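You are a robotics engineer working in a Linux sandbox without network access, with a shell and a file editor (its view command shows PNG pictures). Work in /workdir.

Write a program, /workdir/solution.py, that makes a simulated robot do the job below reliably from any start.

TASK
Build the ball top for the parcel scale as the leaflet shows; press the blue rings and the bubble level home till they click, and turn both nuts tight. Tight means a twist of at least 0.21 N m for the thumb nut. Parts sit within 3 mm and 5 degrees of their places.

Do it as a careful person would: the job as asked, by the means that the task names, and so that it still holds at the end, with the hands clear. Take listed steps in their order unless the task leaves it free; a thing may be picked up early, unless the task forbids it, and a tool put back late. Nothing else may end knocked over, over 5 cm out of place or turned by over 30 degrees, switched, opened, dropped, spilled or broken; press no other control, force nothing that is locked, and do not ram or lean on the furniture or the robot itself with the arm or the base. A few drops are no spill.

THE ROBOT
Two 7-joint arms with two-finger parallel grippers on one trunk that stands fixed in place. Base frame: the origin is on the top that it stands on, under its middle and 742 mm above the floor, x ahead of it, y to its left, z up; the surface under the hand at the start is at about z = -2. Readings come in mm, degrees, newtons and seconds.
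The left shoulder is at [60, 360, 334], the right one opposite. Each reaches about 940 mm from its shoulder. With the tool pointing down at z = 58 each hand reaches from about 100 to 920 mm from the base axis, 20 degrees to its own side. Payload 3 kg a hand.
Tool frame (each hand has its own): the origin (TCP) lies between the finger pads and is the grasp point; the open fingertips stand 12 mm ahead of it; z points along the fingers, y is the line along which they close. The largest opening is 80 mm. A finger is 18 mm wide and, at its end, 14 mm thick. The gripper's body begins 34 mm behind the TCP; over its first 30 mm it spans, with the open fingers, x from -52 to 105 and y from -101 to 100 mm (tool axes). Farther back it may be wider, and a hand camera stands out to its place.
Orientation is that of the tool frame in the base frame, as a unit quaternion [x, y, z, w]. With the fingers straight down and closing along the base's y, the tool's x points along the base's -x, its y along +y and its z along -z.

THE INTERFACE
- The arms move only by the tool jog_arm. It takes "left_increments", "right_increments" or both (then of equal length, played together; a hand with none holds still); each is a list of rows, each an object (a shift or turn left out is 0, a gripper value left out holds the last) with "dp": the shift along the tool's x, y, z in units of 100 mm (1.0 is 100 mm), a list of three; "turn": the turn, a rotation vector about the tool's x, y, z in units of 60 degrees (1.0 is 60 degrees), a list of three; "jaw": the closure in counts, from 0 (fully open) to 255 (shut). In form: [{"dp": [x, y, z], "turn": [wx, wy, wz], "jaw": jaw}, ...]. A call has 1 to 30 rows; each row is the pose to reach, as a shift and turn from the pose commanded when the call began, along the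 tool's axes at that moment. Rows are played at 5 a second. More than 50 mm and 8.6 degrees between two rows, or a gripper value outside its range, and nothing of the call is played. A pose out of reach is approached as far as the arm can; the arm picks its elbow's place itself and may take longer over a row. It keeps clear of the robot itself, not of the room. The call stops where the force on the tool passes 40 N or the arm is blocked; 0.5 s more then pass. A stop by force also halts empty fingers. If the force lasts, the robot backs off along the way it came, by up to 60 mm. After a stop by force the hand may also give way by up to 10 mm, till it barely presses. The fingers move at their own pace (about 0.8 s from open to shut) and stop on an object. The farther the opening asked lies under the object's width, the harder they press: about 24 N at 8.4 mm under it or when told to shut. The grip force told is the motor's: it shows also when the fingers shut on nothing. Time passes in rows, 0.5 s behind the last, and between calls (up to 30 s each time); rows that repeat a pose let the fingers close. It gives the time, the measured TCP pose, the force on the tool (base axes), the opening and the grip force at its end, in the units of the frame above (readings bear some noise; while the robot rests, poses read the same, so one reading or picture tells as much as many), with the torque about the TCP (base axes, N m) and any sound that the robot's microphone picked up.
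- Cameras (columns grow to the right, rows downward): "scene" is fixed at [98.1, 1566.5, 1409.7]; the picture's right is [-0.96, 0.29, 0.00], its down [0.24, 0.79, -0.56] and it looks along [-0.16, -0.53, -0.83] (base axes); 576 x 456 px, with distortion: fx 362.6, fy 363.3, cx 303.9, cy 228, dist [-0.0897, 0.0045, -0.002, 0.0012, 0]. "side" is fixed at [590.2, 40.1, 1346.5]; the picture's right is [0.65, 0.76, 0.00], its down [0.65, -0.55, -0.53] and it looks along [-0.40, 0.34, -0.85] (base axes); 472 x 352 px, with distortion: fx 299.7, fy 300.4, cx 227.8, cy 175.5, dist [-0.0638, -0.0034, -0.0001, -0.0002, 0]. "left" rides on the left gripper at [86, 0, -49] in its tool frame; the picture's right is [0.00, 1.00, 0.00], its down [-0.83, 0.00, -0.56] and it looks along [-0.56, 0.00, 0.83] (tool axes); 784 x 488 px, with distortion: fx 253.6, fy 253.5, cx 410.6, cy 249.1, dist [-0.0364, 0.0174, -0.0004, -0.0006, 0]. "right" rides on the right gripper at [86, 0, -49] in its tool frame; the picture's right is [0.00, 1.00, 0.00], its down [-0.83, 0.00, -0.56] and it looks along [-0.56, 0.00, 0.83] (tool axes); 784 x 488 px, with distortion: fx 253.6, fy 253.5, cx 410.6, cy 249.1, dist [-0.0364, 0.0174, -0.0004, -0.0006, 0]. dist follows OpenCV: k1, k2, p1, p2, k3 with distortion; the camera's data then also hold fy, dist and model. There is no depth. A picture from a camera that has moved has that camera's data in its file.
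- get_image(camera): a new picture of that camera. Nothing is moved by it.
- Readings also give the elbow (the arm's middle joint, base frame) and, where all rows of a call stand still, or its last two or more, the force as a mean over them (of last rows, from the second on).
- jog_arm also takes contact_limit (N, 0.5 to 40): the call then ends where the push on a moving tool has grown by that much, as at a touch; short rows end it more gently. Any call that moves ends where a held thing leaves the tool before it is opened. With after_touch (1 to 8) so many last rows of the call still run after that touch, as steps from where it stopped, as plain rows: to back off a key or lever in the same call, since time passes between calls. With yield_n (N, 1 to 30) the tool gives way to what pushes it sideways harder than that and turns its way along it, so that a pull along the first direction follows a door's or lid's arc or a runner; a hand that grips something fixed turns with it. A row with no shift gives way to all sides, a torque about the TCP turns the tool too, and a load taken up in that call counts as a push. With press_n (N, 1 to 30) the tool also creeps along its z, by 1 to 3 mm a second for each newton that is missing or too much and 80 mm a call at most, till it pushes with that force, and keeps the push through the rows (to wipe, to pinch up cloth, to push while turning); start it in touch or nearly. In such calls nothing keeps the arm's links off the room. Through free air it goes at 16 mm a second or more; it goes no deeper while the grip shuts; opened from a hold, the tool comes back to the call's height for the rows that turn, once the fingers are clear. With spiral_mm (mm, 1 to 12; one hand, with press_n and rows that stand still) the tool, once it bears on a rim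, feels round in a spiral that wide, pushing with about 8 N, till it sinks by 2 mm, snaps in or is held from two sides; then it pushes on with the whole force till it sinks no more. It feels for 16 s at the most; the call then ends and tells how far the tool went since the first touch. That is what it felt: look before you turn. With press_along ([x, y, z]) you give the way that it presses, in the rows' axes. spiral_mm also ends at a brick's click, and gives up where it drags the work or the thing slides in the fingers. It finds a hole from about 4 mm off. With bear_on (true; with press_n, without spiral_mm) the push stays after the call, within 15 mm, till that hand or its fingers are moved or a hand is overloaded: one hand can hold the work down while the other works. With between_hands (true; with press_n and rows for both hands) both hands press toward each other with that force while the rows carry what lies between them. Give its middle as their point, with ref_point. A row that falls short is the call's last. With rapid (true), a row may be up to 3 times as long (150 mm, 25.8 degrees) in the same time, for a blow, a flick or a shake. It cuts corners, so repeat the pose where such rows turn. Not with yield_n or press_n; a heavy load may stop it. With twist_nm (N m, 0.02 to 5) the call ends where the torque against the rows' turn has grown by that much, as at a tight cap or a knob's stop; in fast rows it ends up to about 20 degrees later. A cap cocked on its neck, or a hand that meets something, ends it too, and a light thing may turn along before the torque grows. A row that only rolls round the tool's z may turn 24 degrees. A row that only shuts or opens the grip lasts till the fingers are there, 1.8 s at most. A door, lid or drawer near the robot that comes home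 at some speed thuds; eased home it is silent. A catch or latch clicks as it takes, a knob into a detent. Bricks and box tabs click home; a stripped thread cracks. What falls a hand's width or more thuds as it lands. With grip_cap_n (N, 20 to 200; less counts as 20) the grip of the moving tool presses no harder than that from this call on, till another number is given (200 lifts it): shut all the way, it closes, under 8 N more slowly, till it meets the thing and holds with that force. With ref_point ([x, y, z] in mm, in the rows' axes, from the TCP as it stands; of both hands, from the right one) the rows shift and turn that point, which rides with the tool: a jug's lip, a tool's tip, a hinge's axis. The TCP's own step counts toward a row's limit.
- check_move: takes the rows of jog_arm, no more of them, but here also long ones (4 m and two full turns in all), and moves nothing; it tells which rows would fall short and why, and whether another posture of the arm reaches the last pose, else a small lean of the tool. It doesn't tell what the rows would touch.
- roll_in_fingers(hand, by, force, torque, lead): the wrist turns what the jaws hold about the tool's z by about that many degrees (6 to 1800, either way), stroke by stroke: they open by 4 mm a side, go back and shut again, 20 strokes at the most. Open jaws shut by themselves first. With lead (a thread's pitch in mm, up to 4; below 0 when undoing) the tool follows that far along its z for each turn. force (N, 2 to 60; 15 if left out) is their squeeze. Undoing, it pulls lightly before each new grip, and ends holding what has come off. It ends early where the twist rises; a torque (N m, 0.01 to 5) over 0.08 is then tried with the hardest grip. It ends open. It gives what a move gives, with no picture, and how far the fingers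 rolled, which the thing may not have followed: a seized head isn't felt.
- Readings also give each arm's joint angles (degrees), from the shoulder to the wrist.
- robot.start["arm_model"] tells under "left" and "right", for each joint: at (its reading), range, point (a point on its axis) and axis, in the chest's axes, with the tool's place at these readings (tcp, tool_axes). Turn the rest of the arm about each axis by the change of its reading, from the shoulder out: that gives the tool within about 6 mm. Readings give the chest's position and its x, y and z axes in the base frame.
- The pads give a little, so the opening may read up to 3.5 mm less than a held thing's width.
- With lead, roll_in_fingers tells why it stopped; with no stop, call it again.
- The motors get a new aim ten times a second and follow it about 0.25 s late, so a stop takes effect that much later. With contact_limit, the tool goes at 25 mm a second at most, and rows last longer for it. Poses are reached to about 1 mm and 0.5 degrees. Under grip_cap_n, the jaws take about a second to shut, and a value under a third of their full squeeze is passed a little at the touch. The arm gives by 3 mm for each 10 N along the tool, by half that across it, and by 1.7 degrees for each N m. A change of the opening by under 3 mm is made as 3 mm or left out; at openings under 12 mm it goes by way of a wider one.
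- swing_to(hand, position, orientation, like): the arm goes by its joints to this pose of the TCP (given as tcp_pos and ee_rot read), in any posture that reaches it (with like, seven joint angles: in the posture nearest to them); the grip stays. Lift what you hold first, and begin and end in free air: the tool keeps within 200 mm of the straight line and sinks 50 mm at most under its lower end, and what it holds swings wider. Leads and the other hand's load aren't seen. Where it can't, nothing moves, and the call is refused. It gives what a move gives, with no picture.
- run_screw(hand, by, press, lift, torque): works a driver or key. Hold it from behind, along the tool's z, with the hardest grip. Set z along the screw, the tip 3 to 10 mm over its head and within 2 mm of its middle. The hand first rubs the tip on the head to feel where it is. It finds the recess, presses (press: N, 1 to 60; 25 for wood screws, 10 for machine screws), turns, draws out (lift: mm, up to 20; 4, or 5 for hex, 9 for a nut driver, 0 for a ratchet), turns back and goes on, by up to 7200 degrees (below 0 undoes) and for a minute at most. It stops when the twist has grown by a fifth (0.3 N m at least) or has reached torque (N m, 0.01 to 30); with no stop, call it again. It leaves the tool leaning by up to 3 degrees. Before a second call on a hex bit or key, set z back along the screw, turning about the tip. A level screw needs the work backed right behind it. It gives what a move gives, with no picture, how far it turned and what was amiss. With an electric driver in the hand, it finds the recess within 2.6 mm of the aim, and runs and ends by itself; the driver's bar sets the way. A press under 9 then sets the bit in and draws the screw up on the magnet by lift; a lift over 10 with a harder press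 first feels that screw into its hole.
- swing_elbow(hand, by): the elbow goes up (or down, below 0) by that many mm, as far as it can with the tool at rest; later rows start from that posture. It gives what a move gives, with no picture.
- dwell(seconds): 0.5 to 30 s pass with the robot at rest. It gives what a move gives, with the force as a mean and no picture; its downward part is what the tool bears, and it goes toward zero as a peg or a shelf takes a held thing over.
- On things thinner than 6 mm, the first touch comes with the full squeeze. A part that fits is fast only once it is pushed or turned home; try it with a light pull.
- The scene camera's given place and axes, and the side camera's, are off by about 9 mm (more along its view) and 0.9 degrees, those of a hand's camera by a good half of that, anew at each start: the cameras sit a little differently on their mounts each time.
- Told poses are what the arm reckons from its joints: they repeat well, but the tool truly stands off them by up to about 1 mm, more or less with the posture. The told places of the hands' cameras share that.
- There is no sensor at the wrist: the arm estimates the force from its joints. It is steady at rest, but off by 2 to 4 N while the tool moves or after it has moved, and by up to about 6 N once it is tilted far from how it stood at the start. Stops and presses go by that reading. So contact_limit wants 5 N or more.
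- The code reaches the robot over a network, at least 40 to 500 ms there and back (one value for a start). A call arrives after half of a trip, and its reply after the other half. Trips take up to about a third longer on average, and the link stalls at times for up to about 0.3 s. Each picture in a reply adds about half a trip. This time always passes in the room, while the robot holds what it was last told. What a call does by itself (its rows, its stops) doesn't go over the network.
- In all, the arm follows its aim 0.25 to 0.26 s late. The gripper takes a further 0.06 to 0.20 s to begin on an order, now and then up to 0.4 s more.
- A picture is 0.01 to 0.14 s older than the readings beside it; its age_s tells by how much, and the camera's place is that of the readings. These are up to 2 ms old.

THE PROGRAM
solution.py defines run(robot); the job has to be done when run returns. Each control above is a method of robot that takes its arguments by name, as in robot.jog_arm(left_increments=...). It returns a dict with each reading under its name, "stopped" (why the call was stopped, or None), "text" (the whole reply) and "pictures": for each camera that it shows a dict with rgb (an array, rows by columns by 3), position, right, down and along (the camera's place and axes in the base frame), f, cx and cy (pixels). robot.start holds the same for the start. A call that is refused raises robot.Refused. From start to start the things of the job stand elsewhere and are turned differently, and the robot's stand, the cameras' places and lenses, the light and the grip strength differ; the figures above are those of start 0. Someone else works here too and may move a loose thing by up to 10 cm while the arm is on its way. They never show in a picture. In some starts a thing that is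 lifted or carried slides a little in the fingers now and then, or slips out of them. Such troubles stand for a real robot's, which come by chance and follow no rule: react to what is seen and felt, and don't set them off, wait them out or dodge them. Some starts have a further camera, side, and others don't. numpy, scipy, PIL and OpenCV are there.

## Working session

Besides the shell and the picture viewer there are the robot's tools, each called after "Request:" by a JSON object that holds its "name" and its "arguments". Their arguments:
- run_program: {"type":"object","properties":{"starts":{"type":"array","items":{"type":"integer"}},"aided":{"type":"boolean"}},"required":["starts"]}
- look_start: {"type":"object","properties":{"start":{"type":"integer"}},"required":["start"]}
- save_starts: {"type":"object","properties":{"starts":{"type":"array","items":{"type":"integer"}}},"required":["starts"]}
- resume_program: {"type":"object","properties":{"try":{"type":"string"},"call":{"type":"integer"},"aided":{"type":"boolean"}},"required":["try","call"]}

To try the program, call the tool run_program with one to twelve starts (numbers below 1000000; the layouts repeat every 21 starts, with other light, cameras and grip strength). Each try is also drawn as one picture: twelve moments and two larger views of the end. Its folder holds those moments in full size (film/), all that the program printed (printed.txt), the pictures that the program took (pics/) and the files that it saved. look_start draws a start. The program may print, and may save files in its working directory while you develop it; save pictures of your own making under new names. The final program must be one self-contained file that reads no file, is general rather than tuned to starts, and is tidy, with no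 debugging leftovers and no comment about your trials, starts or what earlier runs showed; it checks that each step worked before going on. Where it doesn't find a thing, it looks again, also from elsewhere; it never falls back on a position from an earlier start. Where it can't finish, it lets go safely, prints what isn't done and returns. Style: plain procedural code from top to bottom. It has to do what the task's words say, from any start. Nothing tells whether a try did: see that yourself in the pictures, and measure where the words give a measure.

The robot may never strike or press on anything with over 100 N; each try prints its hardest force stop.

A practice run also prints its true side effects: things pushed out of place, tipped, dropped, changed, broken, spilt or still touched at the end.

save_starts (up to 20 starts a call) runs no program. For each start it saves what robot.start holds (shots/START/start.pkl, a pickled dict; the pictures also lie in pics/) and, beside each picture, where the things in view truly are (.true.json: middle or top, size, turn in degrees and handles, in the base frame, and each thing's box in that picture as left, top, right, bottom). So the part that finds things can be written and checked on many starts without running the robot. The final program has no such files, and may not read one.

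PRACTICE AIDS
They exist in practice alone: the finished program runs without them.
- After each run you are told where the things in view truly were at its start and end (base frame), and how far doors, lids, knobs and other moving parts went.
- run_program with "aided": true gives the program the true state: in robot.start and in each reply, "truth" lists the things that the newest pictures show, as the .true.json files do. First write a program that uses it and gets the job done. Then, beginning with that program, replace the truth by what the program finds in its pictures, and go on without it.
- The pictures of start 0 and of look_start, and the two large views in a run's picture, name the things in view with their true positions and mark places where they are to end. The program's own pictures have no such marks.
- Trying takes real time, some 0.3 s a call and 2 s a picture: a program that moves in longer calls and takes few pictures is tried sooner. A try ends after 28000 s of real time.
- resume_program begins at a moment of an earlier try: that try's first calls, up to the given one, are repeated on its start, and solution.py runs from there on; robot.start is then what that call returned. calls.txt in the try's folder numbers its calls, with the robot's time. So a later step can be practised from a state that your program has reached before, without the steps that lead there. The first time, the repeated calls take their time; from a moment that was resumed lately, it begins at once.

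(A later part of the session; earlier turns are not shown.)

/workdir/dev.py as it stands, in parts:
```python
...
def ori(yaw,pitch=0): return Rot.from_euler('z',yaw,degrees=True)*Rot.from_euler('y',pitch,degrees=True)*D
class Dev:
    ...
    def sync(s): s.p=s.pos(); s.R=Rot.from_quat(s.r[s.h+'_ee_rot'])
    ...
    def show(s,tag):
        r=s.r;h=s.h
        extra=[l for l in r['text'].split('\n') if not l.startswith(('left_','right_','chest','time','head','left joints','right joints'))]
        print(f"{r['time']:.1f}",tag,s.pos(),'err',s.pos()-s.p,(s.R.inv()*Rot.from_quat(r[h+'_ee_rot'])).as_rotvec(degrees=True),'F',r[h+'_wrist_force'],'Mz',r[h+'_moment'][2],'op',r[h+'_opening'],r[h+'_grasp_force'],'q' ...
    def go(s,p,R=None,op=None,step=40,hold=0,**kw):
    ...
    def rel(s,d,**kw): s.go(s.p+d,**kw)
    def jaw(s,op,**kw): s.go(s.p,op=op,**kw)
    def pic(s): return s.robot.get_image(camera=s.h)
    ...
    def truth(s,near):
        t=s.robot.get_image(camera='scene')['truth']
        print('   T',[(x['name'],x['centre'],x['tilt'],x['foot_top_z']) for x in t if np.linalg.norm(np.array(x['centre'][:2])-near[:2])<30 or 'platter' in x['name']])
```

Request:
{"name": "run_program", "arguments": {"starts": [1], "aided": true}}

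```text
start 1: the program ran to its end; ended at 90 s after 60 calls; force stops 4, the hardest at 70 N; side effects: none; picture: runs/006_start1/film.png
truly, at the start (base frame, mm): ball top platter middle [404.0, 522.0, 26.0], turned -101.0 degrees; ball cup middle [260.0, 491.0, 9.0], turned -15.0 degrees; steel ball middle [428.0, 734.0, 5.0], turned 107.0 degrees; ball cup middle [206.0, 679.0, 9.0], turned 63.0 degrees; steel ball middle [430.0, 293.0, 5.0], turned -121.0 degrees; ball cup middle [292.0, 789.0, 9.0], turned 128.0 degrees; steel ball middle [283.0, 561.0, 5.0], turned 81.0 degrees; ball cup middle [361.0, 785.0, 9.0], turned 97.0 degrees; steel ball middle [515.0, 192.0, 5.0], turned 163.0 degrees; ball cup middle [591.0, 649.0, 9.0], turned -136.0 degrees; steel ball middle [511.0, 244.0, 5.0], turned 163.0 degrees; stop bar middle [639.0, 723.0, 6.0], turned 176.0 degrees; retaining ring middle [279.0, 363.0, -1.0], turned 88.0 degrees; retaining ring middle [283.0, 262.0, -1.0], turned -3.0 degrees; retaining ring middle [354.0, 327.0, -1.0], turned 60.0 degrees; retaining ring middle [178.0, 457.0, -1.0], turned 115.0 degrees
truly, at the end (base frame, mm): ball top platter middle [404.0, 522.0, 26.0], turned -101.0 degrees; ball cup middle [260.0, 491.0, 9.0], turned -15.0 degrees; steel ball middle [428.0, 734.0, 5.0], turned 107.0 degrees; ball cup middle [206.0, 679.0, 9.0], turned 63.0 degrees; steel ball middle [430.0, 293.0, 5.0], turned -121.0 degrees; ball cup middle [292.0, 789.0, 9.0], turned 128.0 degrees; steel ball middle [283.0, 561.0, 5.0], turned 81.0 degrees; ball cup middle [394.0, 759.0, 11.0], turned 57.0 degrees; steel ball middle [515.0, 192.0, 5.0], turned 163.0 degrees; ball cup middle [591.0, 649.0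, 9.0], turned -136.0 degrees; steel ball middle [511.0, 244.0, 5.0], turned 163.0 degrees; stop bar middle [639.0, 723.0, 6.0], turned 176.0 degrees; retaining ring middle [279.0, 363.0, -1.0], turned 88.0 degrees; retaining ring middle [283.0, 262.0, -1.0], turned -3.0 degrees; retaining ring middle [364.0, 610.0, 29.0], turned 165.0 degrees; retaining ring middle [178.0, 457.0, -1.0], turned 115.0 degrees
rr [-0.1  0.1  0.1] [ 0.  -0.1  0. ] F [-0.2, 0.1, 1.0] Mz 0.06 op 35.0 0.0 q [-30  18  -6 154  15   8 -20] stops so far: 3, the hardest at 70 N
57.4 go [367.9 608.8  74.5] err [-0.4  0.  -0.9] [-0.1 -0.   0. ] F [0.7, -0.4, -0.7] Mz -0.01 op 35.0 0.0 q [-25  10 -12 156   9  15 -16] stops so far: 3, the hardest at 70 N
   T [('ball top platter', [404.0, 522.0, 26.0], 0, [-7.0, 60.0])]
61.2 go [352.7 327.   92.9] err [-1.3  0.  -0.1] [-0.1  0.   0.3] F [1.0, 0.1, -0.3] Mz -0.09 op 59.9 0.1 q [-30  -8  45 174  26  14 -21] stops so far: 3, the hardest at 70 N
64.4 go [353.2 327.2  53.1] err [-0.8  0.2  0.1] [-0.1 -0.1  0.3] F [-1.7, -2.4, 0.6] Mz 0.05 op 59.9 0.0 q [-32   7  26 170 -43   4 -64] stops so far: 3, the hardest at 70 N
65.6 go [354.2 327.1   7.2] err [0.2 0.1 0.2] [-0.1 -0.2 -0. ] F [-0.1, 0.8, 1.3] Mz 0.12 op 59.9 0.0 q [ -6  22  -5 159 -83  -2 -27] stops so far: 3, the hardest at 70 N
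68.1 go [353.5 327.1   7.1] err [-0.5  0.1  0.1] [-0.  -0.2 -0. ] F [0.5, 0.9, 2.2] Mz 0.14 op 38.6 29.2 q [ -6  22  -5 159 -83  -2 -27] stops so far: 3, the hardest at 70 N
71.3 go [352.6 327.5  92.2] err [-1.4  0.5  0.2] [-0.  -0.2 -0.1] F [1.0, 1.0, -1.5] Mz 0.01 op 38.6 29.0 q [ -27   -8   41  174   23   13 -109] stops so far: 3, the hardest at 70 N
75.3 go [368.4 610.9  92.3] err [-0.1  0.6 -0.7] [-0.1 -0.2  0.3] F [0.3, -1.5, -0.3] Mz 0.13 op 38.6 29.2 q [-68   7  27 156 -10  18 -33] stops so far: 3, the hardest at 70 N
76.3 go [369.2 610.   56.9] err [ 0.7 -0.3 -0.1] [ 0.  -0.2  0.3] F [0.8, -0.9, -1.9] Mz 0.05 op 38.6 29.3 q [-63  14  19 155 -21  12 -24] stops so far: 3, the hardest at 70 N
86.2 go press_n spiral_mm [364.4 609.4  35.5] err [ -4.1  -0.9 -21.5] [ 0.  -0.1 -0.6] F [-0.9, 1.2, 2.1] Mz 0.22 op 38.1 29.2 q [-58  18  13 154 -26   9 -20] the left tool went since the first touch: [-4.7, -0.9, -1.4] stops so far: 4, the hardest at 70 N stopped in row 5 (left hand): the force on the tool passed its limit at 58 N (the readings are from after the stop); the commanded pose is now the measured one
87.9 go [364.4 609.5  35.5] err [0.  0.1 0. ] [0.  0.  0.1] F [-0.6, 1.6, 0.6] Mz 0.22 op 55.2 0.0 q [-58  18  13 154 -26   9 -20] stops so far: 4, the hardest at 70 N
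89.2 go [364.3 609.9  75.1] err [-0.1  0.5 -0.4] [0.  0.  0.1] F [1.0, 0.4, -1.0] Mz -0.02 op 55.2 0.0 q [-66  10  23 156 -15  15 -28] stops so far: 4, the hardest at 70 N
   T [('ball top platter', [404.0, 522.0, 26.0], 0, [-7.0, 60.0]), ('retaining ring', [364.0, 610.0, 29.0], 0, [23.0, 34.0])]
```

```bash
cd /workdir; head -36 runs/006_start1/printed.txt | sed 's/stops so far.*at 70 N//' | cut -c1-330; cat > mont.py <<'E'
import cv2,glob,sys,numpy as np
# mont.py dir first count [crop x0 y0 x1 y1 scale cols]
a=sys.argv; f=sorted(glob.glob(a[1]+'/pics/*left.png')+glob.glob(a[1]+'/pics/*right.png'),key=lambda s:int(s.split('/')[-1].split('_')[0])); f=[x for x in f if '/000_' not in x][int(a[2]):][:int(a[3])]
x0,y0,x1,y1,sc,cols=[float(v) for v in a[4:]] if len(a)>4 else (0,0,784,488,.6,3)
ims=[]
for x in f:
    im=cv2.resize(cv2.imread(x)[::-1,::-1][int(y0):int(y1),int(x0):int(x1)],None,fx=sc,fy=sc,interpolation=cv2.INTER_AREA if sc<1 else cv2.INTER_CUBIC)
    im=(255*(im/255)**.75).astype(np.uint8); cv2.putText(im,x.split('/')[-1][:-4],(3,14),0,.5,(0,255,255)); ims.append(im)
cols=int(cols); ims+=[ims[0]*0]*(-len(ims)%cols)
cv2.imwrite('v/a.png',np.vstack([np.hstack(ims[i:i+cols]) for i in range(0,len(ims),cols)]))
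E
python3 mont.py runs/006_start1 0 16 180 20 580 320 1 4
```

```text
2.3 go [434.3 515.4  72.7] err [ 0.6 -0.7 -0.3] [ 0.2 -0.1  0.2] F [-0.8, -1.3, 0.6] Mz -0.03 op 0.0 21.7 q [-25  10   2 155   0  15 -22]
3.8 go [434.2 515.6  72.7] err [-0.  -0.5 -0.3] [ 0.2 -0.2  0.2] F [-0.9, -1.4, 0.6] Mz -0.03 op 0.0 21.7 q [-25  10   2 155   0  15 -22]
4.8 go [435.2 515.3  72.7] err [ 0.5 -0.8 -0.3] [ 0.2 -0.2  0.2] F [-0.9, -1.5, 0.2] Mz -0.1 op 0.0 21.1 q [-25  11   2 154  -1  15 -22]
5.8 go [434.4 515.5  72.7] err [ 0.7 -0.6 -0.3] [ 0.2 -0.2  0.2] F [-0.4, -1.4, 0.2] Mz 0.02 op 0.0 21.1 q [-25  10   2 155   0  15 -22]
6.8 go [434.5 516.4  72.5] err [ 0.8 -0.2 -0.5] [ 0.2 -0.2  0.2] F [0.2, -1.3, 0.3] Mz 0.17 op 0.0 21.1 q [-25  11   2 154   0  15 -23]
7.9 go [434.5 516.4  72.5] err [ 0.8 -0.2 -0.5] [ 0.2 -0.2  0.2] F [0.2, -1.3, 0.3] Mz 0.19 op 0.0 21.3 q [-25  11   2 154   0  15 -23]
10.7 dwell [434.5 516.4  72.5] err [ 0.8 -0.2 -0.5] [ 0.2 -0.2  0.2] F [0.3, -1.3, 0.3] Mz 0.17 op 0.0 21.7 q [-25  11   2 154   0  15 -23]
13.8 go contact_limit [434.6 516.3  35.5] err [ 0.9  0.2 12.5] [ 0.2 -0.2  0.2] F [0.0, -0.1, 0.7] Mz 0.04 op 0.0 0.1 q [-24  18   1 153  -1   9 -22]  (the readings are from after the stop); the commanded pose is now the measured one
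15.0 go [434.  515.9  95.1] err [-0.6 -0.4 -0.4] [-0.1  0.   0. ] F [1.0, -0.3, 0.3] Mz -0.14 op 0.0 0.1 q [-25   6   2 155   0  18 -23] 
17.1 go [329.  719.9  72.5] err [-1.  -0.1 -0.5] [ 0.3 -0.2 -0. ] F [0.6, -0.3, 1.5] Mz 0.09 op 0.0 0.1 q [-42  15 -10 146   9  19 -30] 
18.4 go [329.7 720.1  23. ] err [-0.3  0.1  0. ] [ 0.1 -0.2  0.1] F [-0.1, 0.8, 0.1] Mz 0.01 op 0.0 0.0 q [-45  24  -6 144  13  12 -33] 
21.5 go contact_limit [329.6 720.    5.2] err [-0.4  0.  12.2] [ 0.1 -0.2  0.1] F [1.7, 0.3, 0.9] Mz 0.13 op 0.0 0.1 q [-46  27  -5 143  14  10 -34]  stopped in row 11 (left hand): the force on the tool changed by as much as was asked; the commanded pose now lies on the row's line, as far along as the tool got
22.7 go [329.7 719.3  65. ] err [ 0.1 -0.7 -0.2] [-0.   0.  -0.1] F [0.7, 0.9, 0.2] Mz 0.08 op 0.0 0.1 q [-42  17 -10 146  10  17 -30] 
24.5 go [361.1 784.9  62.9] err [ 0.1 -0.1 -0.1] [-0.2  0.3  0.1] F [-0.5, 0.2, 1.8] Mz 0.06 op 59.6 0.0 q [-44  24 -10 132  10  24 -32] 
26.0 go [361.  785.1  26.4] err [ 0.   0.1 -0.6] [-0.2  0.3  0.1] F [0.0, 0.5, 1.1] Mz 0.08 op 59.6 0.0 q [-45  30  -8 131  11  20 -33] 
28.4 go [360.8 784.7  26.2] err [-0.2 -0.3 -0.8] [-0.2  0.3  0.1] F [0.2, 0.6, 1.0] Mz 0.02 op 36.1 29.1 q [-45  30  -8 131  11  20 -33] 
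30.2 go [360.7 784.5  96.8] err [-0.3 -0.5 -0.2] [-0.3  0.1  0.1] F [0.1, -1.0, 1.3] Mz -0.04 op 12.3 0.1 q [-42  19 -11 133   8  28 -30]  stopped in row 2 (left hand): the held thing left the tool; the commanded pose is now the measured one
32.5 go [368.1 609.3  93.4] err [-0.4 -1.   0.4] [-0.2 -0.2 -0. ] F [0.7, -0.7, 0.8] Mz 0.05 op 0.0 21.9 q [-29   6 -10 157   2  17 -10] 
33.5 go [368.8 610.3  63.5] err [0.3 0.  0.5] [ 0.1  0.  -0. ] F [-0.7, 0.2, 0.3] Mz 0.08 op 0.0 21.7 q [-30  12  -8 156   6  12 -14] 
37.1 go press_n spiral_mm [367.8 609.6  35.2] err [ -0.7  -0.7 -27.8] [ 0.1  0.  -0. ] F [-0.2, -0.1, 1.2] Mz 0.0 op 0.0 21.6 q [-32  18  -4 154   9   8 -16]  stopped in row 5 (left hand): the force on the tool passed its limit at 40 N (the readings are from after the stop); the commanded pose is now the measured one
39.1 go [367.6 609.5  35.3] err [-0.2 -0.1  0.1] [0. 0. 0.] F [0.0, 0.2, 0.2] Mz 0.04 op 54.9 0.1 q [-32  18  -5 155   9   8 -16] 
40.3 go [367.9 610.3  74.8] err [ 0.1  0.7 -0.4] [-0.1  0.1  0. ] F [0.6, 0.4, -1.5] Mz 0.07 op 54.9 0.0 q [-29   9  -9 156   5  14 -13] 
   T [('ball top platter', [404.0, 522.0, 26.0], 0, [-7.0, 60.0])]
43.4 go [427.8 734.1  93.3] err [-0.2  0.1  0.3] [-0.3  0.2  0.1] F [0.6, -0.7, 2.4] Mz 0.15 op 45.1 0.2 q [-28  21 -16 132  12  28  16] 
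45.2 go [435.9 739.1  39.6] err [ 7.9  5.1 31.6] [-0.7 -1.   0.4] F [2.4, -0.3, 6.4] Mz -0.12 op 44.8 0.0 q [-29  30 -14 129  15  22  14]  stopped in row 3 (left hand): the force on the tool passed its limit at 49 N (the readings are from after the stop); the commanded pose is now the measured one
46.6 go [435.6 737.6  39.4] err [-0.3 -1.5 -0.2] [ 0.6 -0.  -0. ] F [0.4, -0.1, -0.4] Mz 0.21 op 0.0 22.9 q [-30  30 -13 129  16  22  13] 
48.1 go [434.3 737.7 124.1] err [-1.6 -1.4 -0.5] [ 0.5  0.1 -0. ] F [0.0, 0.6, -1.1] Mz -0.08 op 0.0 22.9 q [-26  18 -19 132  10  31  18] 
50.4 go [367.7 609.1  92.5] err [-0.8 -1.2 -0.5] [ 0.6 -0.3  0.1] F [0.4, -0.7, -0.2] Mz -0.01 op 0.0 22.3 q [-26   6 -12 157   6  18 -14] 
51.4 go [368.4 609.6  58.9] err [-0.1 -0.7 -0.1] [ 0.5 -0.1 -0.1] F [0.0, -0.5, 0.5] Mz 0.17 op 0.0 23.2 q [-27  13  -9 156  12  12 -18] 
54.3 go contact_limit [368.3 608.8  35.4] err [-0.2 -1.5  2.4] [ 0.4 -0.1 -0.1] F [0.1, 0.0, 0.6] Mz 0.07 op 0.0 22.5 q [-30  18  -6 154  15   8 -20]  stopped in row 9 (left hand): the force on the tool changed by as much as was asked; the commanded pose now lies on the row's line, as far along as the tool got
56.2 go [368.2 608.9  35.5] err [-0.1  0.1  0.1] [ 0.  -0.1  0. ] F [-0.2, 0.1, 1.0] Mz 0.06 op 35.0 0.0 q [-30  18  -6 154  15   8 -20] 
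57.4 go [367.9 608.8  74.5] err [-0.4  0.  -0.9] [-0.1 -0.   0. ] F [0.7, -0.4, -0.7] Mz -0.01 op 35.0 0.0 q [-25  10 -12 156   9  15 -16] 
   T [('ball top platter', [404.0, 522.0, 26.0], 0, [-7.0, 60.0])]
61.2 go [352.7 327.   92.9] err [-1.3  0.  -0.1] [-0.1  0.   0.3] F [1.0, 0.1, -0.3] Mz -0.09 op 59.9 0.1 q [-30  -8  45 174  26  14 -21] 
64.4 go [353.2 327.2  53.1] err [-0.8  0.2  0.1] [-0.1 -0.1  0.3] F [-1.7, -2.4, 0.6] Mz 0.05 op 59.9 0.0 q [-32   7  26 170 -43   4 -64] 
65.6 go [354.2 327.1   7.2] err [0.2 0.1 0.2] [-0.1 -0.2 -0. ] F [-0.1, 0.8, 1.3] Mz 0.12 op 59.9 0.0 q [ -6  22  -5 159 -83  -2 -27] 
```

View /workdir/v/a.png

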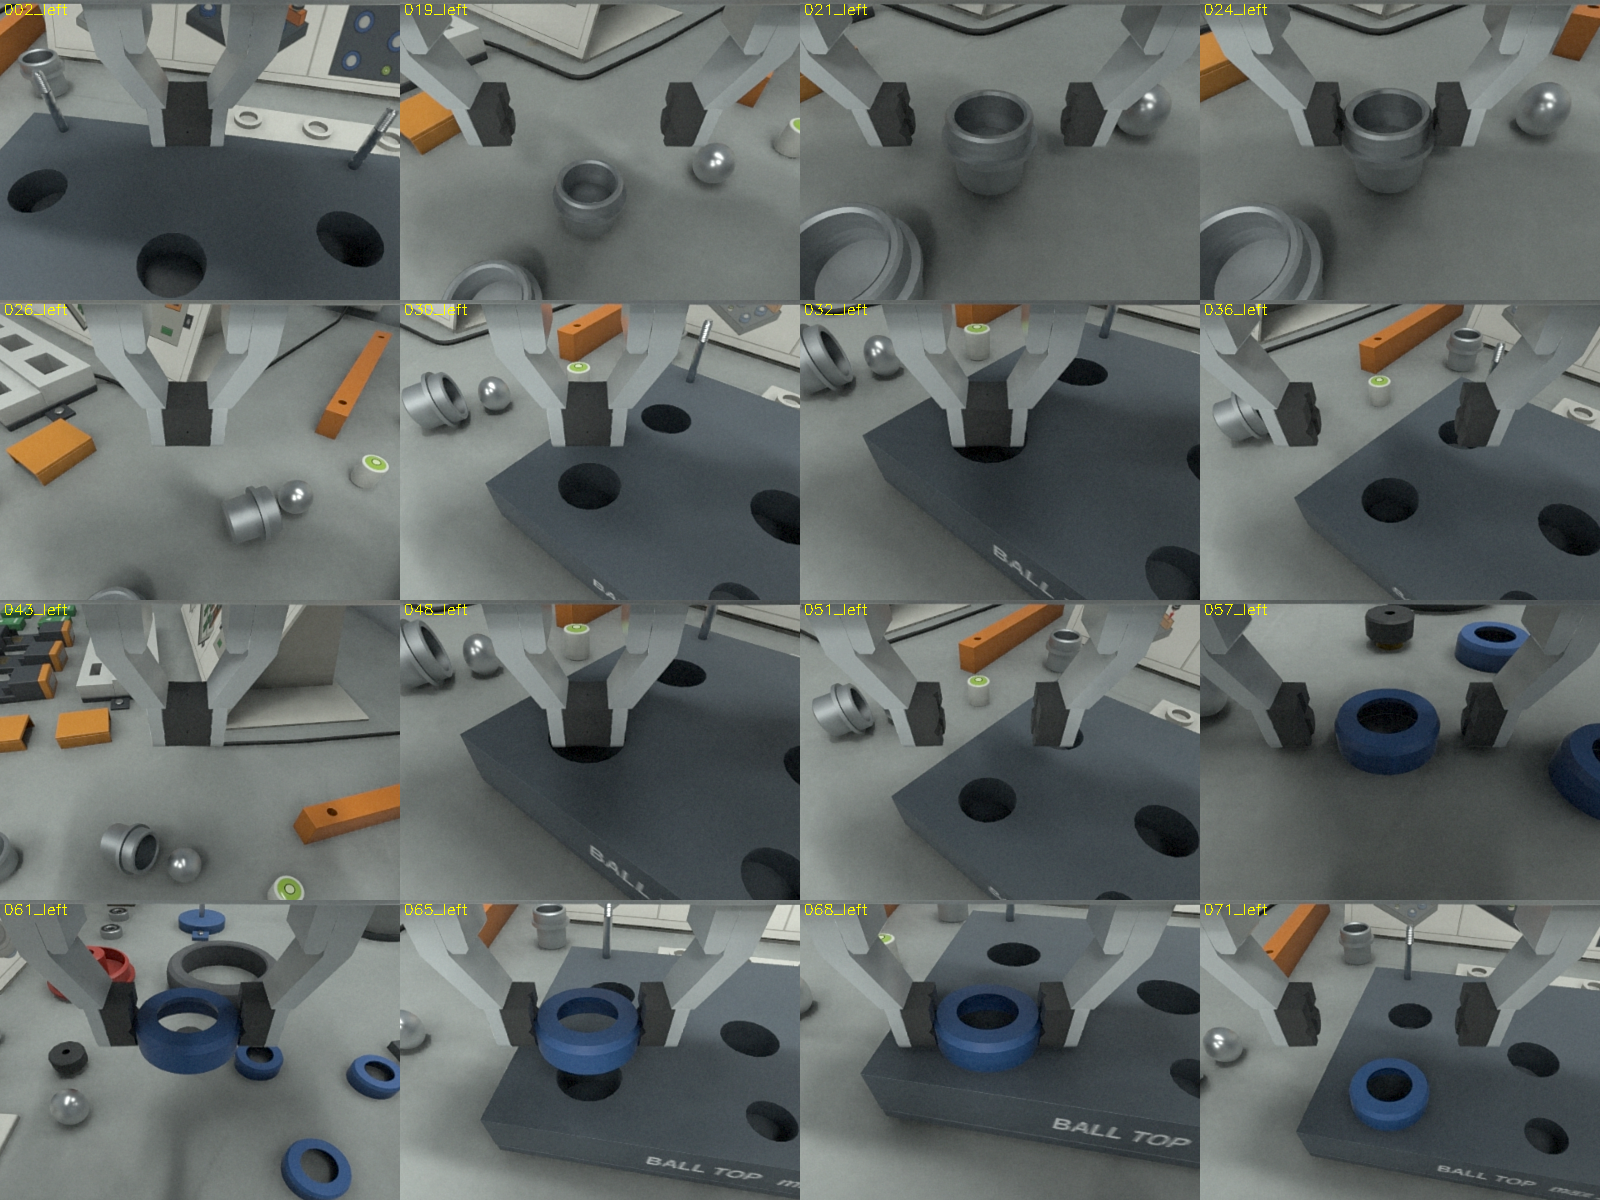

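```bash
cd /workdir; sed -n 8p runs/006_start1/printed.txt | cut -c150-
sed -i "s/'left joints','right joints'/'left joints','right joints','stops so far'/" dev.py
cat > solution.py <<'E'
import sys; sys.path.insert(0,'/workdir')
from dev import *
def run(robot):
    d=Dev(robot); Z=-7
    PR=Rot.from_euler('z',-101,degrees=True)
    def on(x,y,z): return PR.apply([x,y,0])+[404.3,521.8,Z+z]
    d.go([361,785,Z+100],ori(30),op=60); d.go([361,785,Z+27]); d.pic(); d.jaw(0); d.rel([0,0,70]); d.pic()
    d.go(on(-80,-52,100)); d.go(on(-80,-52,61)); d.pic()
    d.rel([0,0,-16],step=1.5,contact_limit=5)
    if d.r['stopped']: d.rel([0,0,0],hold=4,press_n=8,spiral_mm=3)
    d.pic()
    d.jaw(55); d.rel([0,0,40]); d.pic(); d.truth(d.p)
    d.go([428,734,Z+100],ori(70),op=45); d.go([428,734,Z+15]); d.jaw(0); d.rel([0,0,85]); d.pic()
    d.go(on(-80,-52,100),ori(30)); d.go(on(-80,-52,60)); d.go(on(-80,-52,40),step=1.5,contact_limit=5); d.pic(); d.jaw(35); d.rel([0,0,40]); d.pic(); d.truth(d.p)
    d.go([354,327,Z+100],ori(-10),op=60); d.go([354,327,Z+60],ori(-100)); d.go([354,327,Z+14]); d.jaw(0); d.rel([0,0,85])
    d.go(on(-80,-52,100),ori(0)); d.go(on(-80,-52,64)); d.pic()
    d.rel([0,0,-25],step=1.5,contact_limit=5); d.pic()
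    d.rel([0,0,0],hold=4,press_n=28,spiral_mm=3); d.pic()
    d.jaw(55); d.rel([0,0,40]); d.pic(); d.truth(d.p)
    d.go([485,689,Z+100],ori(80),op=40); d.go([485,689,Z+21]); d.jaw(0); d.rel([0,0,85]); d.pic()
    d.go(on(0,-63,100),ori(60)); d.go(on(0,-63,56)); d.rel([0,0,-15],step=1.5,contact_limit=5)
    d.rel([0,0,0],hold=4,press_n=10,spiral_mm=3); d.pic()
    d.jaw(35); d.rel([0,0,20]); d.jaw(0); d.pic(); d.rel([0,0,-25],step=1.5,contact_limit=5); d.rel([0,0,0],hold=8,press_n=28); d.rel([0,0,40]); d.pic()
E
```

```text
 stops so far: 1, the hardest at 70 N stopped in row 12 (left hand): the force on the tool passed its limit at 70 N (the readings are from after the stop); the commanded pose is now the measured one
```

Request:
{"name": "run_program", "arguments": {"starts": [1], "aided": true}}

```text
start 1: the program ran to its end; ended at 92 s after 62 calls; force stops 2, the hardest at 66 N; side effects: none; picture: runs/007_start1/film.png
truly, at the start (base frame, mm): ball top platter middle [404.0, 522.0, 26.0], turned -101.0 degrees; ball cup middle [260.0, 491.0, 9.0], turned -15.0 degrees; steel ball middle [428.0, 734.0, 5.0], turned 107.0 degrees; ball cup middle [206.0, 679.0, 9.0], turned 63.0 degrees; steel ball middle [430.0, 293.0, 5.0], turned -121.0 degrees; ball cup middle [292.0, 789.0, 9.0], turned 128.0 degrees; steel ball middle [283.0, 561.0, 5.0], turned 81.0 degrees; ball cup middle [361.0, 785.0, 9.0], turned 97.0 degrees; steel ball middle [515.0, 192.0, 5.0], turned 163.0 degrees; ball cup middle [591.0, 649.0, 9.0], turned -136.0 degrees; steel ball middle [511.0, 244.0, 5.0], turned 163.0 degrees; stop bar middle [639.0, 723.0, 6.0], turned 176.0 degrees; retaining ring middle [279.0, 363.0, -1.0], turned 88.0 degrees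; retaining ring middle [283.0, 262.0, -1.0], turned -3.0 degrees; retaining ring middle [354.0, 327.0, -1.0], turned 60.0 degrees; retaining ring middle [178.0, 457.0, -1.0], turned 115.0 degrees
truly, at the end (base frame, mm): ball top platter middle [404.0, 522.0, 26.0], turned -101.0 degrees; ball cup middle [260.0, 491.0, 9.0], turned -15.0 degrees; ball cup middle [206.0, 679.0, 9.0], turned 63.0 degrees; steel ball middle [430.0, 293.0, 5.0], turned -121.0 degrees; ball cup middle [292.0, 789.0, 9.0], turned 128.0 degrees; steel ball middle [283.0, 561.0, 5.0], turned 81.0 degrees; ball cup middle [368.0, 610.0, 19.0], turned 95.0 degrees; steel ball middle [515.0, 192.0, 5.0], turned 163.0 degrees; ball cup middle [591.0, 649.0, 9.0], turned -136.0 degrees; steel ball middle [511.0, 244.0, 5.0], turned 163.0 degrees; stop bar middle [639.0, 723.0, 6.0], turned 176.0 degrees; retaining ring middle [279.0, 363.0, -1.0], turned 88.0 degrees; retaining ring middle [283.0, 262.0, -1.0], turned -3.0 degrees; retaining ring middle [368.0, 610.0, 32.0], turned 158.0 degrees; retaining ring middle [178.0, 457.0, -1.0], turned 115.0 degrees; retaining ring middle [196.0, 297.0, -1.0], turned -101.0 degrees
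-0. ] F [-0.5, -0.3, 0.0] Mz 0.08 op 39.5 0.0 q [-44  33   5 127  -8  20  48]
72.3 go [484.9 688.4  13.4] err [-0.1 -0.6 -0.6] [ 0.   0.2 -0. ] F [-0.5, -0.2, 0.0] Mz 0.07 op 18.8 29.0 q [-44  33   5 127  -8  20  48]
73.8 go [485.1 688.3  98.8] err [ 0.1 -0.7 -0.2] [ 0.   0.2 -0. ] F [0.7, -0.1, -0.9] Mz 0.03 op 18.8 29.2 q [-45  21   7 130  -5  30  46]
76.4 go [342.3 533.5  92.5] err [-0.2 -0.3 -0.5] [ 0.1  0.1 -0. ] F [1.0, -1.3, -1.5] Mz -0.01 op 18.8 29.1 q [-43  -2  12 168   2  14  27]
77.7 go [342.6 533.1  48.9] err [ 0.1 -0.7 -0.1] [ 0.2 -0.1 -0.1] F [-1.5, -0.5, 0.2] Mz 0.0 op 18.8 28.8 q [-44  10   8 166 -16   4  40]
79.9 go contact_limit [342.6 533.1  42.7] err [ 0.1 -0.7  8.7] [ 0.3  0.  -0.1] F [-0.7, 0.3, 0.8] Mz 0.13 op 18.8 28.8 q [-42  11   6 166 -17   3  41] stopped in row 7 (left hand): the force on the tool changed by as much as was asked; the commanded pose now lies on the row's line, as far along as the tool got
82.1 go press_n spiral_mm [342.5 532.6  35.2] err [-0.1 -0.5 -7.5] [-0.2 -0.1  0. ] F [-0.5, -0.8, 4.1] Mz 0.13 op 18.8 29.1 q [-39  13   3 165 -18   2  42] the left tool went since the first touch: [-0.1, -0.6, -7.3] stopped in row 5 (left hand): the force on the tool passed its limit at 66 N (the readings are from after the stop); the commanded pose is now the measured one
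83.8 go [342.4 532.6  35.3] err [-0.1  0.   0.1] [ 0.2  0.1 -0. ] F [-1.7, 0.3, -0.2] Mz 0.12 op 34.7 0.1 q [-40  13   3 165 -18   2  42]
84.8 go [342.6 532.7  55.1] err [ 0.1  0.1 -0.1] [ 0.2 -0.  -0. ] F [0.7, 0.9, -1.3] Mz -0.13 op 34.7 0.0 q [-46   8  11 167 -14   6  38]
86.2 go [342.3 532.4  55.4] err [-0.2 -0.2  0.2] [ 0.1  0.1 -0. ] F [1.1, 0.8, -1.0] Mz -0.07 op 0.0 22.8 q [-46   8  11 167 -14   6  38]
89.2 go contact_limit [342.9 532.9  46.5] err [ 0.4  0.3 16.3] [ 0.1  0.1 -0. ] F [1.6, 0.3, 0.3] Mz 0.05 op 0.0 22.7 q [-43  10   7 166 -16   4  40] stopped in row 8 (left hand): the force on the tool changed by as much as was asked; the commanded pose now lies on the row's line, as far along as the tool got
90.5 go press_n [342.6 532.7  45.9] err [-0.3 -0.2 -0.6] [-0.1  0.1 -0. ] F [-0.4, -1.1, -0.4] Mz 0.14 op 0.0 0.2 q [-43  10   7 166 -17   4  40] heard: snap stopped in row 3 (left hand): the force on the tool passed its limit at 60 N (the readings are from after the stop); the commanded pose is now the measured one
91.7 go [342.6 532.4  84.7] err [ 0.  -0.3 -1.2] [0. 0. 0.] F [-2.3, 0.0, -1.1] Mz -0.14 op 0.0 0.0 q [-51   0  20 168   1  12  28]
```

```bash
cd /workdir; d=$(ls -d runs/* | tail -1); head -33 $d/printed.txt | sed 's/q \[[^]]*\]//; s/the commanded pose.*//' | cut -c1-330;  python3 mont.py $d 0 16 230 40 530 260 1.3 4
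```

```text
3.5 go [362.5 784.3  93.7] err [ 1.5 -0.7  0.7] [-0.1 -0.   0.3] F [0.6, 1.1, -1.1] Mz -0.02 op 59.9 0.0 
4.7 go [362.5 785.   20.1] err [1.5 0.  0.1] [-0.1  0.1  0.3] F [-1.1, -0.5, -0.4] Mz 0.1 op 59.9 0.1 
7.9 go [362.4 784.7  20.3] err [ 1.4 -0.3  0.3] [0.  0.  0.3] F [-1.4, -1.2, 2.1] Mz 0.14 op 36.7 28.5 
9.1 go [361.9 784.2  90.4] err [ 0.9 -0.8  0.4] [-0.1 -0.   0.3] F [0.3, -1.3, -0.1] Mz 0.09 op 36.7 28.8 
11.4 go [368.7 609.2  93. ] err [ 0.2 -1.1  0. ] [0.  0.  0.2] F [-0.6, 0.2, -1.2] Mz 0.16 op 36.7 28.8 
12.5 go [369.2 610.4  54.2] err [0.7 0.1 0.2] [0.1 0.  0.2] F [0.6, -0.1, 0.6] Mz -0.09 op 36.7 29.3 
16.0 go contact_limit [369.4 610.1  38.4] err [ 0.9 -0.2  0.4] [0.1 0.  0.2] F [-0.5, -0.2, -0.3] Mz 0.23 op 36.7 28.8 
17.7 go [369.3 610.1  38.4] err [ 0.8 -0.2  0.4] [0.1 0.  0.2] F [-0.5, -0.2, 0.1] Mz 0.23 op 54.9 0.0 
18.9 go [369.  609.6  78. ] err [ 0.5 -0.7  0. ] [0.  0.  0.2] F [0.3, -0.3, -1.8] Mz -0.09 op 54.9 0.1 
   T [('ball top platter', [404.0, 522.0, 26.0], 0, [-7.0, 60.0]), ('ball cup', [369.0, 610.0, 19.0], 0, [3.0, 35.0])]
22.0 go [428.9 733.7  93.2] err [ 0.9 -0.3  0.2] [-0.1  0.3  0.1] F [0.9, -0.9, 0.2] Mz 0.0 op 44.8 0.1 
23.4 go [429.  733.9   8.3] err [ 1.  -0.1  0.3] [0.  0.2 0.3] F [-1.0, -0.5, 1.5] Mz 0.16 op 44.8 0.0 
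24.8 go [428.9 733.5   8.3] err [ 0.9 -0.5  0.3] [-0.1  0.2  0.3] F [-0.8, -0.3, 1.3] Mz 0.24 op 23.5 28.7 
26.2 go [428.7 733.2  93.1] err [ 0.7 -0.8  0.1] [0.  0.  0.4] F [1.0, 0.9, -0.2] Mz -0.15 op 23.5 28.8 
28.8 go [369.2 610.3  93.2] err [0.7 0.  0.2] [-0.4  0.   0.3] F [1.0, 0.5, 0.9] Mz 0.01 op 23.5 28.4 
30.0 go [369.1 610.1  53. ] err [ 0.6 -0.2  0. ] [-0.2 -0.1  0.1] F [0.5, -0.7, -0.9] Mz 0.01 op 23.5 29.2 
32.1 go contact_limit [369.1 610.   47.4] err [ 0.6 -0.3 14.4] [-0.3  0.1  0.1] F [0.4, 0.1, 0.8] Mz 0.17 op 23.5 28.7  stopped in row 6 (left hand): the force on the tool changed by as much as was asked; 
33.8 go [369.1 610.   47.4] err [0. 0. 0.] [0. 0. 0.] F [0.5, -0.1, 0.7] Mz 0.18 op 35.6 0.1 
35.1 go [368.5 610.2  87. ] err [-0.6  0.2 -0.4] [-0.1 -0.  -0. ] F [0.0, -0.4, 1.1] Mz -0.08 op 35.6 0.0 
   T [('ball top platter', [404.0, 522.0, 26.0], 0, [-7.0, 60.0]), ('steel ball', [369.0, 610.0, 31.0], 1, [19.0, 44.0]), ('ball cup', [369.0, 610.0, 19.0], 0, [3.0, 35.0])]
38.7 go [353.9 326.7  93.7] err [-0.1 -0.3  0.7] [ 0.1 -0.2  0.2] F [-0.7, -0.1, 0.6] Mz 0.19 op 59.6 0.2 
42.0 go [354.3 326.8  54.3] err [ 0.3 -0.2  1.3] [-0.3  0.2  0.4] F [-0.7, 1.0, 0.8] Mz 0.12 op 59.6 0.0 
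43.2 go [354.7 327.5   7.8] err [0.7 0.5 0.8] [-0.4 -0.2 -0.2] F [0.4, -1.1, 2.3] Mz 0.12 op 59.6 0.0 
44.6 go [354.3 327.5   8. ] err [0.3 0.5 1. ] [-0.4 -0.2 -0. ] F [0.6, -1.1, 2.5] Mz 0.17 op 38.6 29.1 
47.4 go [353.5 327.5  92.1] err [-0.5  0.5  0.1] [-0.3 -0.1 -0. ] F [-0.1, 0.2, -1.1] Mz -0.06 op 38.6 29.0 
50.9 go [367.9 610.9  92.4] err [-0.6  0.6 -0.6] [ 0.1 -0.3  0.1] F [0.4, -0.5, 0.7] Mz 0.1 op 38.6 29.3 
51.9 go [368.7 610.8  57.3] err [0.2 0.5 0.3] [ 0.  -0.3  0.2] F [0.4, 0.1, -0.1] Mz 0.02 op 38.6 28.4 
55.6 go contact_limit [368.6 610.   42.6] err [ 0.1 -0.3 10.6] [ 0.1 -0.3  0.2] F [0.2, 0.2, 1.1] Mz 0.22 op 38.6 29.6  stopped in row 12 (left hand): the force on the tool changed by as much as was asked; 
62.7 go press_n spiral_mm [367.8 609.1  41. ] err [-0.8 -0.9 -1.6] [-1.1 -0.1  0.2] F [1.1, 1.2, 0.0] Mz -0.01 op 38.4 29.7  the left tool went since the first touch: [-0.7, -1.5, -1.2] heard: snap stopped in row 5 (left hand): it sank and bears again, or is held from two sides; 
64.4 go [368.  608.9  40.7] err [ 0.2 -0.2 -0.3] [0. 0. 0.] F [0.4, -0.5, 0.6] Mz 0.01 op 54.3 0.0 
65.4 go [368.1 608.8  80.5] err [ 0.3 -0.3 -0.5] [0. 0. 0.] F [0.0, 0.3, 0.6] Mz -0.09 op 54.3 0.1 
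   T [('ball top platter', [404.0, 522.0, 26.0], 0, [-7.0, 60.0]), ('steel ball', [368.0, 609.0, 31.0], 6, [17.0, 46.0]), ('ball cup', [368.0, 610.0, 19.0], 0, [3.0, 35.0]), ('retaining ring', [368.0, 610.0, 32.0], 0, [26.0, 38.0])]
69.5 go [485.5 688.7  92.3] err [ 0.5 -0.3 -0.7] [-0.1  0.2  0.2] F [-0.2, -0.9, 0.8] Mz 0.08 op 39.5 0.1 
```

View /workdir/v/a.png

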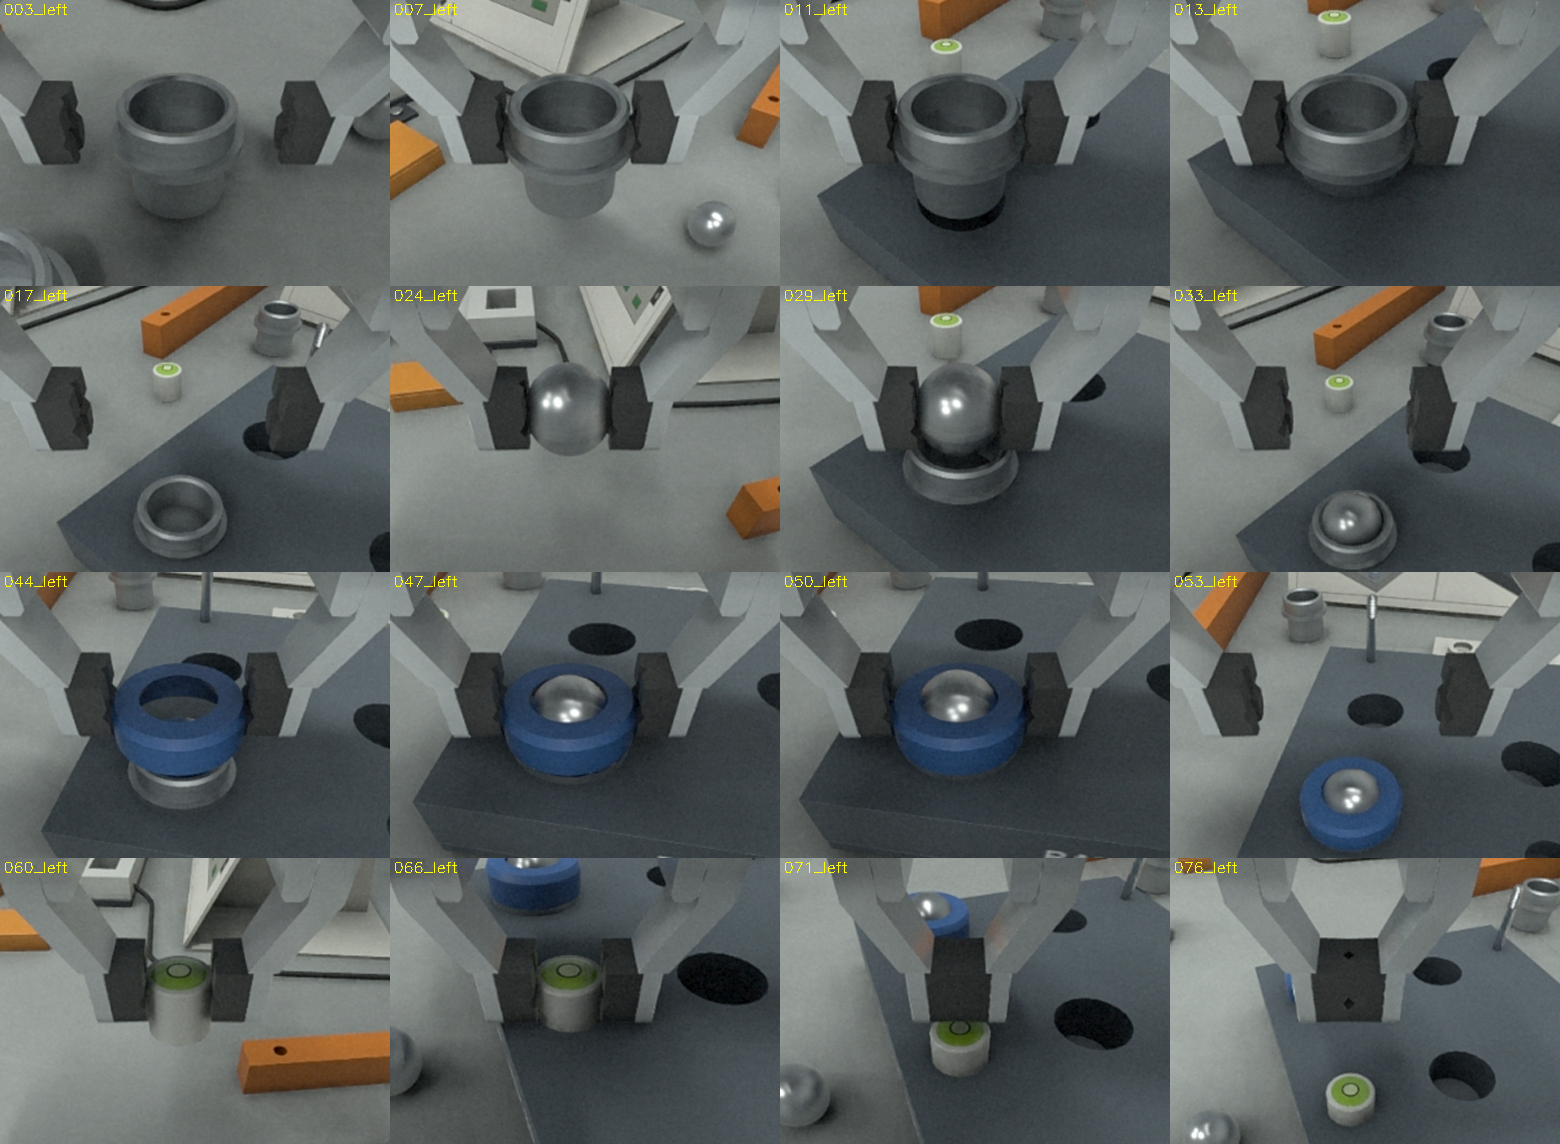

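```bash
cd /workdir
cat > solution.py <<'E'
import sys; sys.path.insert(0,'/workdir')
from dev import *
def run(robot):
    d=Dev(robot); Z=-7
    PR=Rot.from_euler('z',-101,degrees=True)
    def on(x,y,z): return PR.apply([x,y,0])+[404.1,521.6,Z+z]
    d.rel([0,0,50]); d.go([600,723,Z+130],ori(-4),op=45); d.go([639,723,Z+80]); d.pic(); d.go([639,723,Z+24],step=15); d.pic(); d.jaw(0); d.rel([0,0,60]); d.pic(); d.go([560,700,Z+130])
    d.go([450,620,Z+140]); d.go(on(0,70,130),ori(79)); d.go(on(0,70,96)); d.pic()
    d.rel([0,0,-16],step=1.5,contact_limit=5); d.pic()
    if d.r['stopped']: d.rel([0,0,0],hold=4,press_n=6,spiral_mm=3)
    d.go([d.p[0],d.p[1],Z+50],step=2,contact_limit=8); d.pic()
    d.jaw(40); d.rel([0,0,70]); d.pic(); d.truth(d.p)
    d.go([437.4,238.4,Z+120],ori(-10),op=45); d.go([437.4,238.4,Z+60],ori(-100)); d.go([437.4,238.4,Z+15],step=10); d.pic(); d.jaw(0); d.rel([0,0,100]); d.pic()
    d.go(on(90,70,120),ori(10)); d.go(on(90,70,88)); d.pic()
    d.rel([0,0,-16],step=1.5,contact_limit=5); d.pic()
    d.rel([0,0,0],hold=4,press_n=5,spiral_mm=3); d.pic()
    for i in range(4):
        t=time.time()
        d.r=robot.roll_in_fingers(hand='left',by=1800,lead=1.0,torque=0.3); d.show('roll'); d.sync(); print(time.time()-t); d.pic()
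        if d.r['stopped']: break
    d.jaw(45); d.rel([0,0,40]); d.pic(); d.truth(d.p)
E
```

```text
(no output)
```

Request:
{"name": "resume_program", "arguments": {"try": "007_start1", "call": 62, "aided": true}}

```text
start 1: the program ran to its end; ended at 328 s after 46 calls; force stops 2, the hardest at 66 N; side effects: none; picture: runs/008_start1/film.png
truly, at the start (base frame, mm): ball top platter middle [404.0, 522.0, 26.0], turned -101.0 degrees; ball cup middle [260.0, 491.0, 9.0], turned -15.0 degrees; steel ball middle [428.0, 734.0, 5.0], turned 107.0 degrees; ball cup middle [206.0, 679.0, 9.0], turned 63.0 degrees; steel ball middle [430.0, 293.0, 5.0], turned -121.0 degrees; ball cup middle [292.0, 789.0, 9.0], turned 128.0 degrees; steel ball middle [283.0, 561.0, 5.0], turned 81.0 degrees; ball cup middle [361.0, 785.0, 9.0], turned 97.0 degrees; steel ball middle [515.0, 192.0, 5.0], turned 163.0 degrees; ball cup middle [591.0, 649.0, 9.0], turned -136.0 degrees; steel ball middle [511.0, 244.0, 5.0], turned 163.0 degrees; stop bar middle [639.0, 723.0, 6.0], turned 176.0 degrees; retaining ring middle [279.0, 363.0, -1.0], turned 88.0 degrees; retaining ring middle [283.0, 262.0, -1.0], turned -3.0 degrees; retaining ring middle [354.0, 327.0, -1.0], turned 60.0 degrees; retaining ring middle [178.0, 457.0, -1.0], turned 115.0 degrees
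truly, at the end (base frame, mm): ball top platter middle [404.0, 521.0, 26.0], turned -101.0 degrees; ball cup middle [260.0, 491.0, 9.0], turned -15.0 degrees; ball cup middle [206.0, 679.0, 9.0], turned 63.0 degrees; steel ball middle [430.0, 293.0, 5.0], turned -121.0 degrees; ball cup middle [292.0, 789.0, 9.0], turned 128.0 degrees; ball cup middle [368.0, 609.0, 19.0], turned 95.0 degrees; steel ball middle [515.0, 192.0, 5.0], turned 163.0 degrees; ball cup middle [591.0, 649.0, 9.0], turned -136.0 degrees; steel ball middle [511.0, 244.0, 5.0], turned 163.0 degrees; stop bar middle [472.0, 509.0, 36.0], turned -101.0 degrees; retaining ring middle [279.0, 363.0, -1.0], turned 88.0 degrees; retaining ring middle [283.0, 262.0, -1.0], turned -3.0 degrees; retaining ring middle [368.0, 609.0, 32.0], turned 158.0 degrees; retaining ring middle [178.0, 457.0, -1.0], turned 115.0 degrees; retaining ring middle [196.0, 297.0, -1.0], turned -101.0 degrees; thumb nut middle [337.0, 236.0, 1.0], turned 89.0 degrees
   2  42 157  -2  22   8]
129.1 go [436.9 238.3  54.7] err [-0.5 -0.1  1.7] [ 0.1 -0.5  0.2] F [-1.2, -0.6, 0.4] Mz 0.13 op 44.8 0.0 q [-30  19  39 153 -43  17 -52]
130.9 go [436.8 238.4   9.8] err [-0.6  0.   1.8] [ 0.2 -0.6 -0. ] F [-0.4, -0.4, -0.4] Mz 0.12 op 44.8 0.1 q [-20  27  26 148 -58  13 -40]
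132.7 go [436.6 238.5  10. ] err [-0.8  0.1  2. ] [ 0.2 -0.6 -0. ] F [-0.3, -0.3, -0.4] Mz 0.11 op 28.3 29.2 q [-20  27  26 148 -58  13 -40]
134.1 go [436.2 238.8 110.1] err [-1.2  0.4  2.1] [ 0.  -0.4 -0. ] F [0.0, -0.5, -1.4] Mz -0.07 op 28.3 28.9 q [-52   6  66 157 -13  21 -73]
138.2 go [455.2 420.2 113.3] err [-0.4  0.3  0.3] [0.6 0.  0.4] F [0.5, -1.2, -0.3] Mz 0.13 op 28.3 29.1 q [-56   3  46 156  -4  22   4]
139.3 go [455.4 419.8  81.5] err [-0.2 -0.1  0.5] [0.6 0.  0.4] F [-0.9, 1.0, -0.7] Mz 0.09 op 28.3 29.3 q [-56  12  41 155 -24  18  18]
141.9 go contact_limit [455.8 419.7  75.8] err [ 0.2 -0.2 10.8] [0.6 0.  0.4] F [0.7, 0.2, 0.6] Mz 0.1 op 28.3 28.6 q [-54  13  39 154 -27  17  20] stopped in row 6 (left hand): the force on the tool changed by as much as was asked; the commanded pose now lies on the row's line, as far along as the tool got
148.0 go press_n spiral_mm [456.2 419.6  72.4] err [ 0.4 -0.1 -3.4] [ 0.1  0.5 -0. ] F [0.7, -0.2, -0.1] Mz 0.24 op 28.3 29.5 q [-53  14  38 154 -28  18  20] the left tool went since the first touch: [0.3, -0.7, -3.5] stopped in row 5 (left hand): it sank and bears again, or is held from two sides; the commanded pose is now the measured one
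211.4 roll [456.4 419.5  72.6] err [ 0.2 -0.1  0.2] [   0.2   -1.3 -119.4] F [0.3, -0.5, -1.5] Mz -0.09 op 43.7 0.2 q [ -72   20   54  152  -48   22 -205] fingers rolled: 1140.0 strokes: 7
73.25099802017212
273.6 roll [456.2 419.4  70.5] err [-0.2 -0.1 -2.1] [ 0.3 -0.1  0.9] F [-0.1, 0.2, -0.7] Mz 0.07 op 42.6 0.1 q [ -66   18   48  152  -44   20 -208] fingers rolled: 900.0 strokes: 6
81.53021621704102
324.4 roll [455.5 419.4  71.2] err [-0.7  0.   0.7] [ -0.1   0.7 151.2] F [1.5, 0.1, 0.4] Mz -0.01 op 43.4 0.1 q [-28  11  17 155 -13  15 -22] fingers rolled: 318.0 strokes: 6 stopped: the twist at the wrist rose to the torque asked for
57.22680377960205
325.9 go [455.5 419.4  71.2] err [0. 0. 0.] [0. 0. 0.] F [1.5, 0.1, 0.4] Mz -0.01 op 43.4 0.0 q [-28  11  17 155 -13  15 -22]
327.1 go [455.  419.1 111.2] err [-0.5 -0.3  0. ] [0. 0. 0.] F [0.3, 0.9, -0.4] Mz -0.06 op 43.4 0.0 q [-30   3  21 156  -3  21 -29]
   T [('ball top platter', [404.0, 521.0, 26.0], 0, [-7.0, 60.0])]
```

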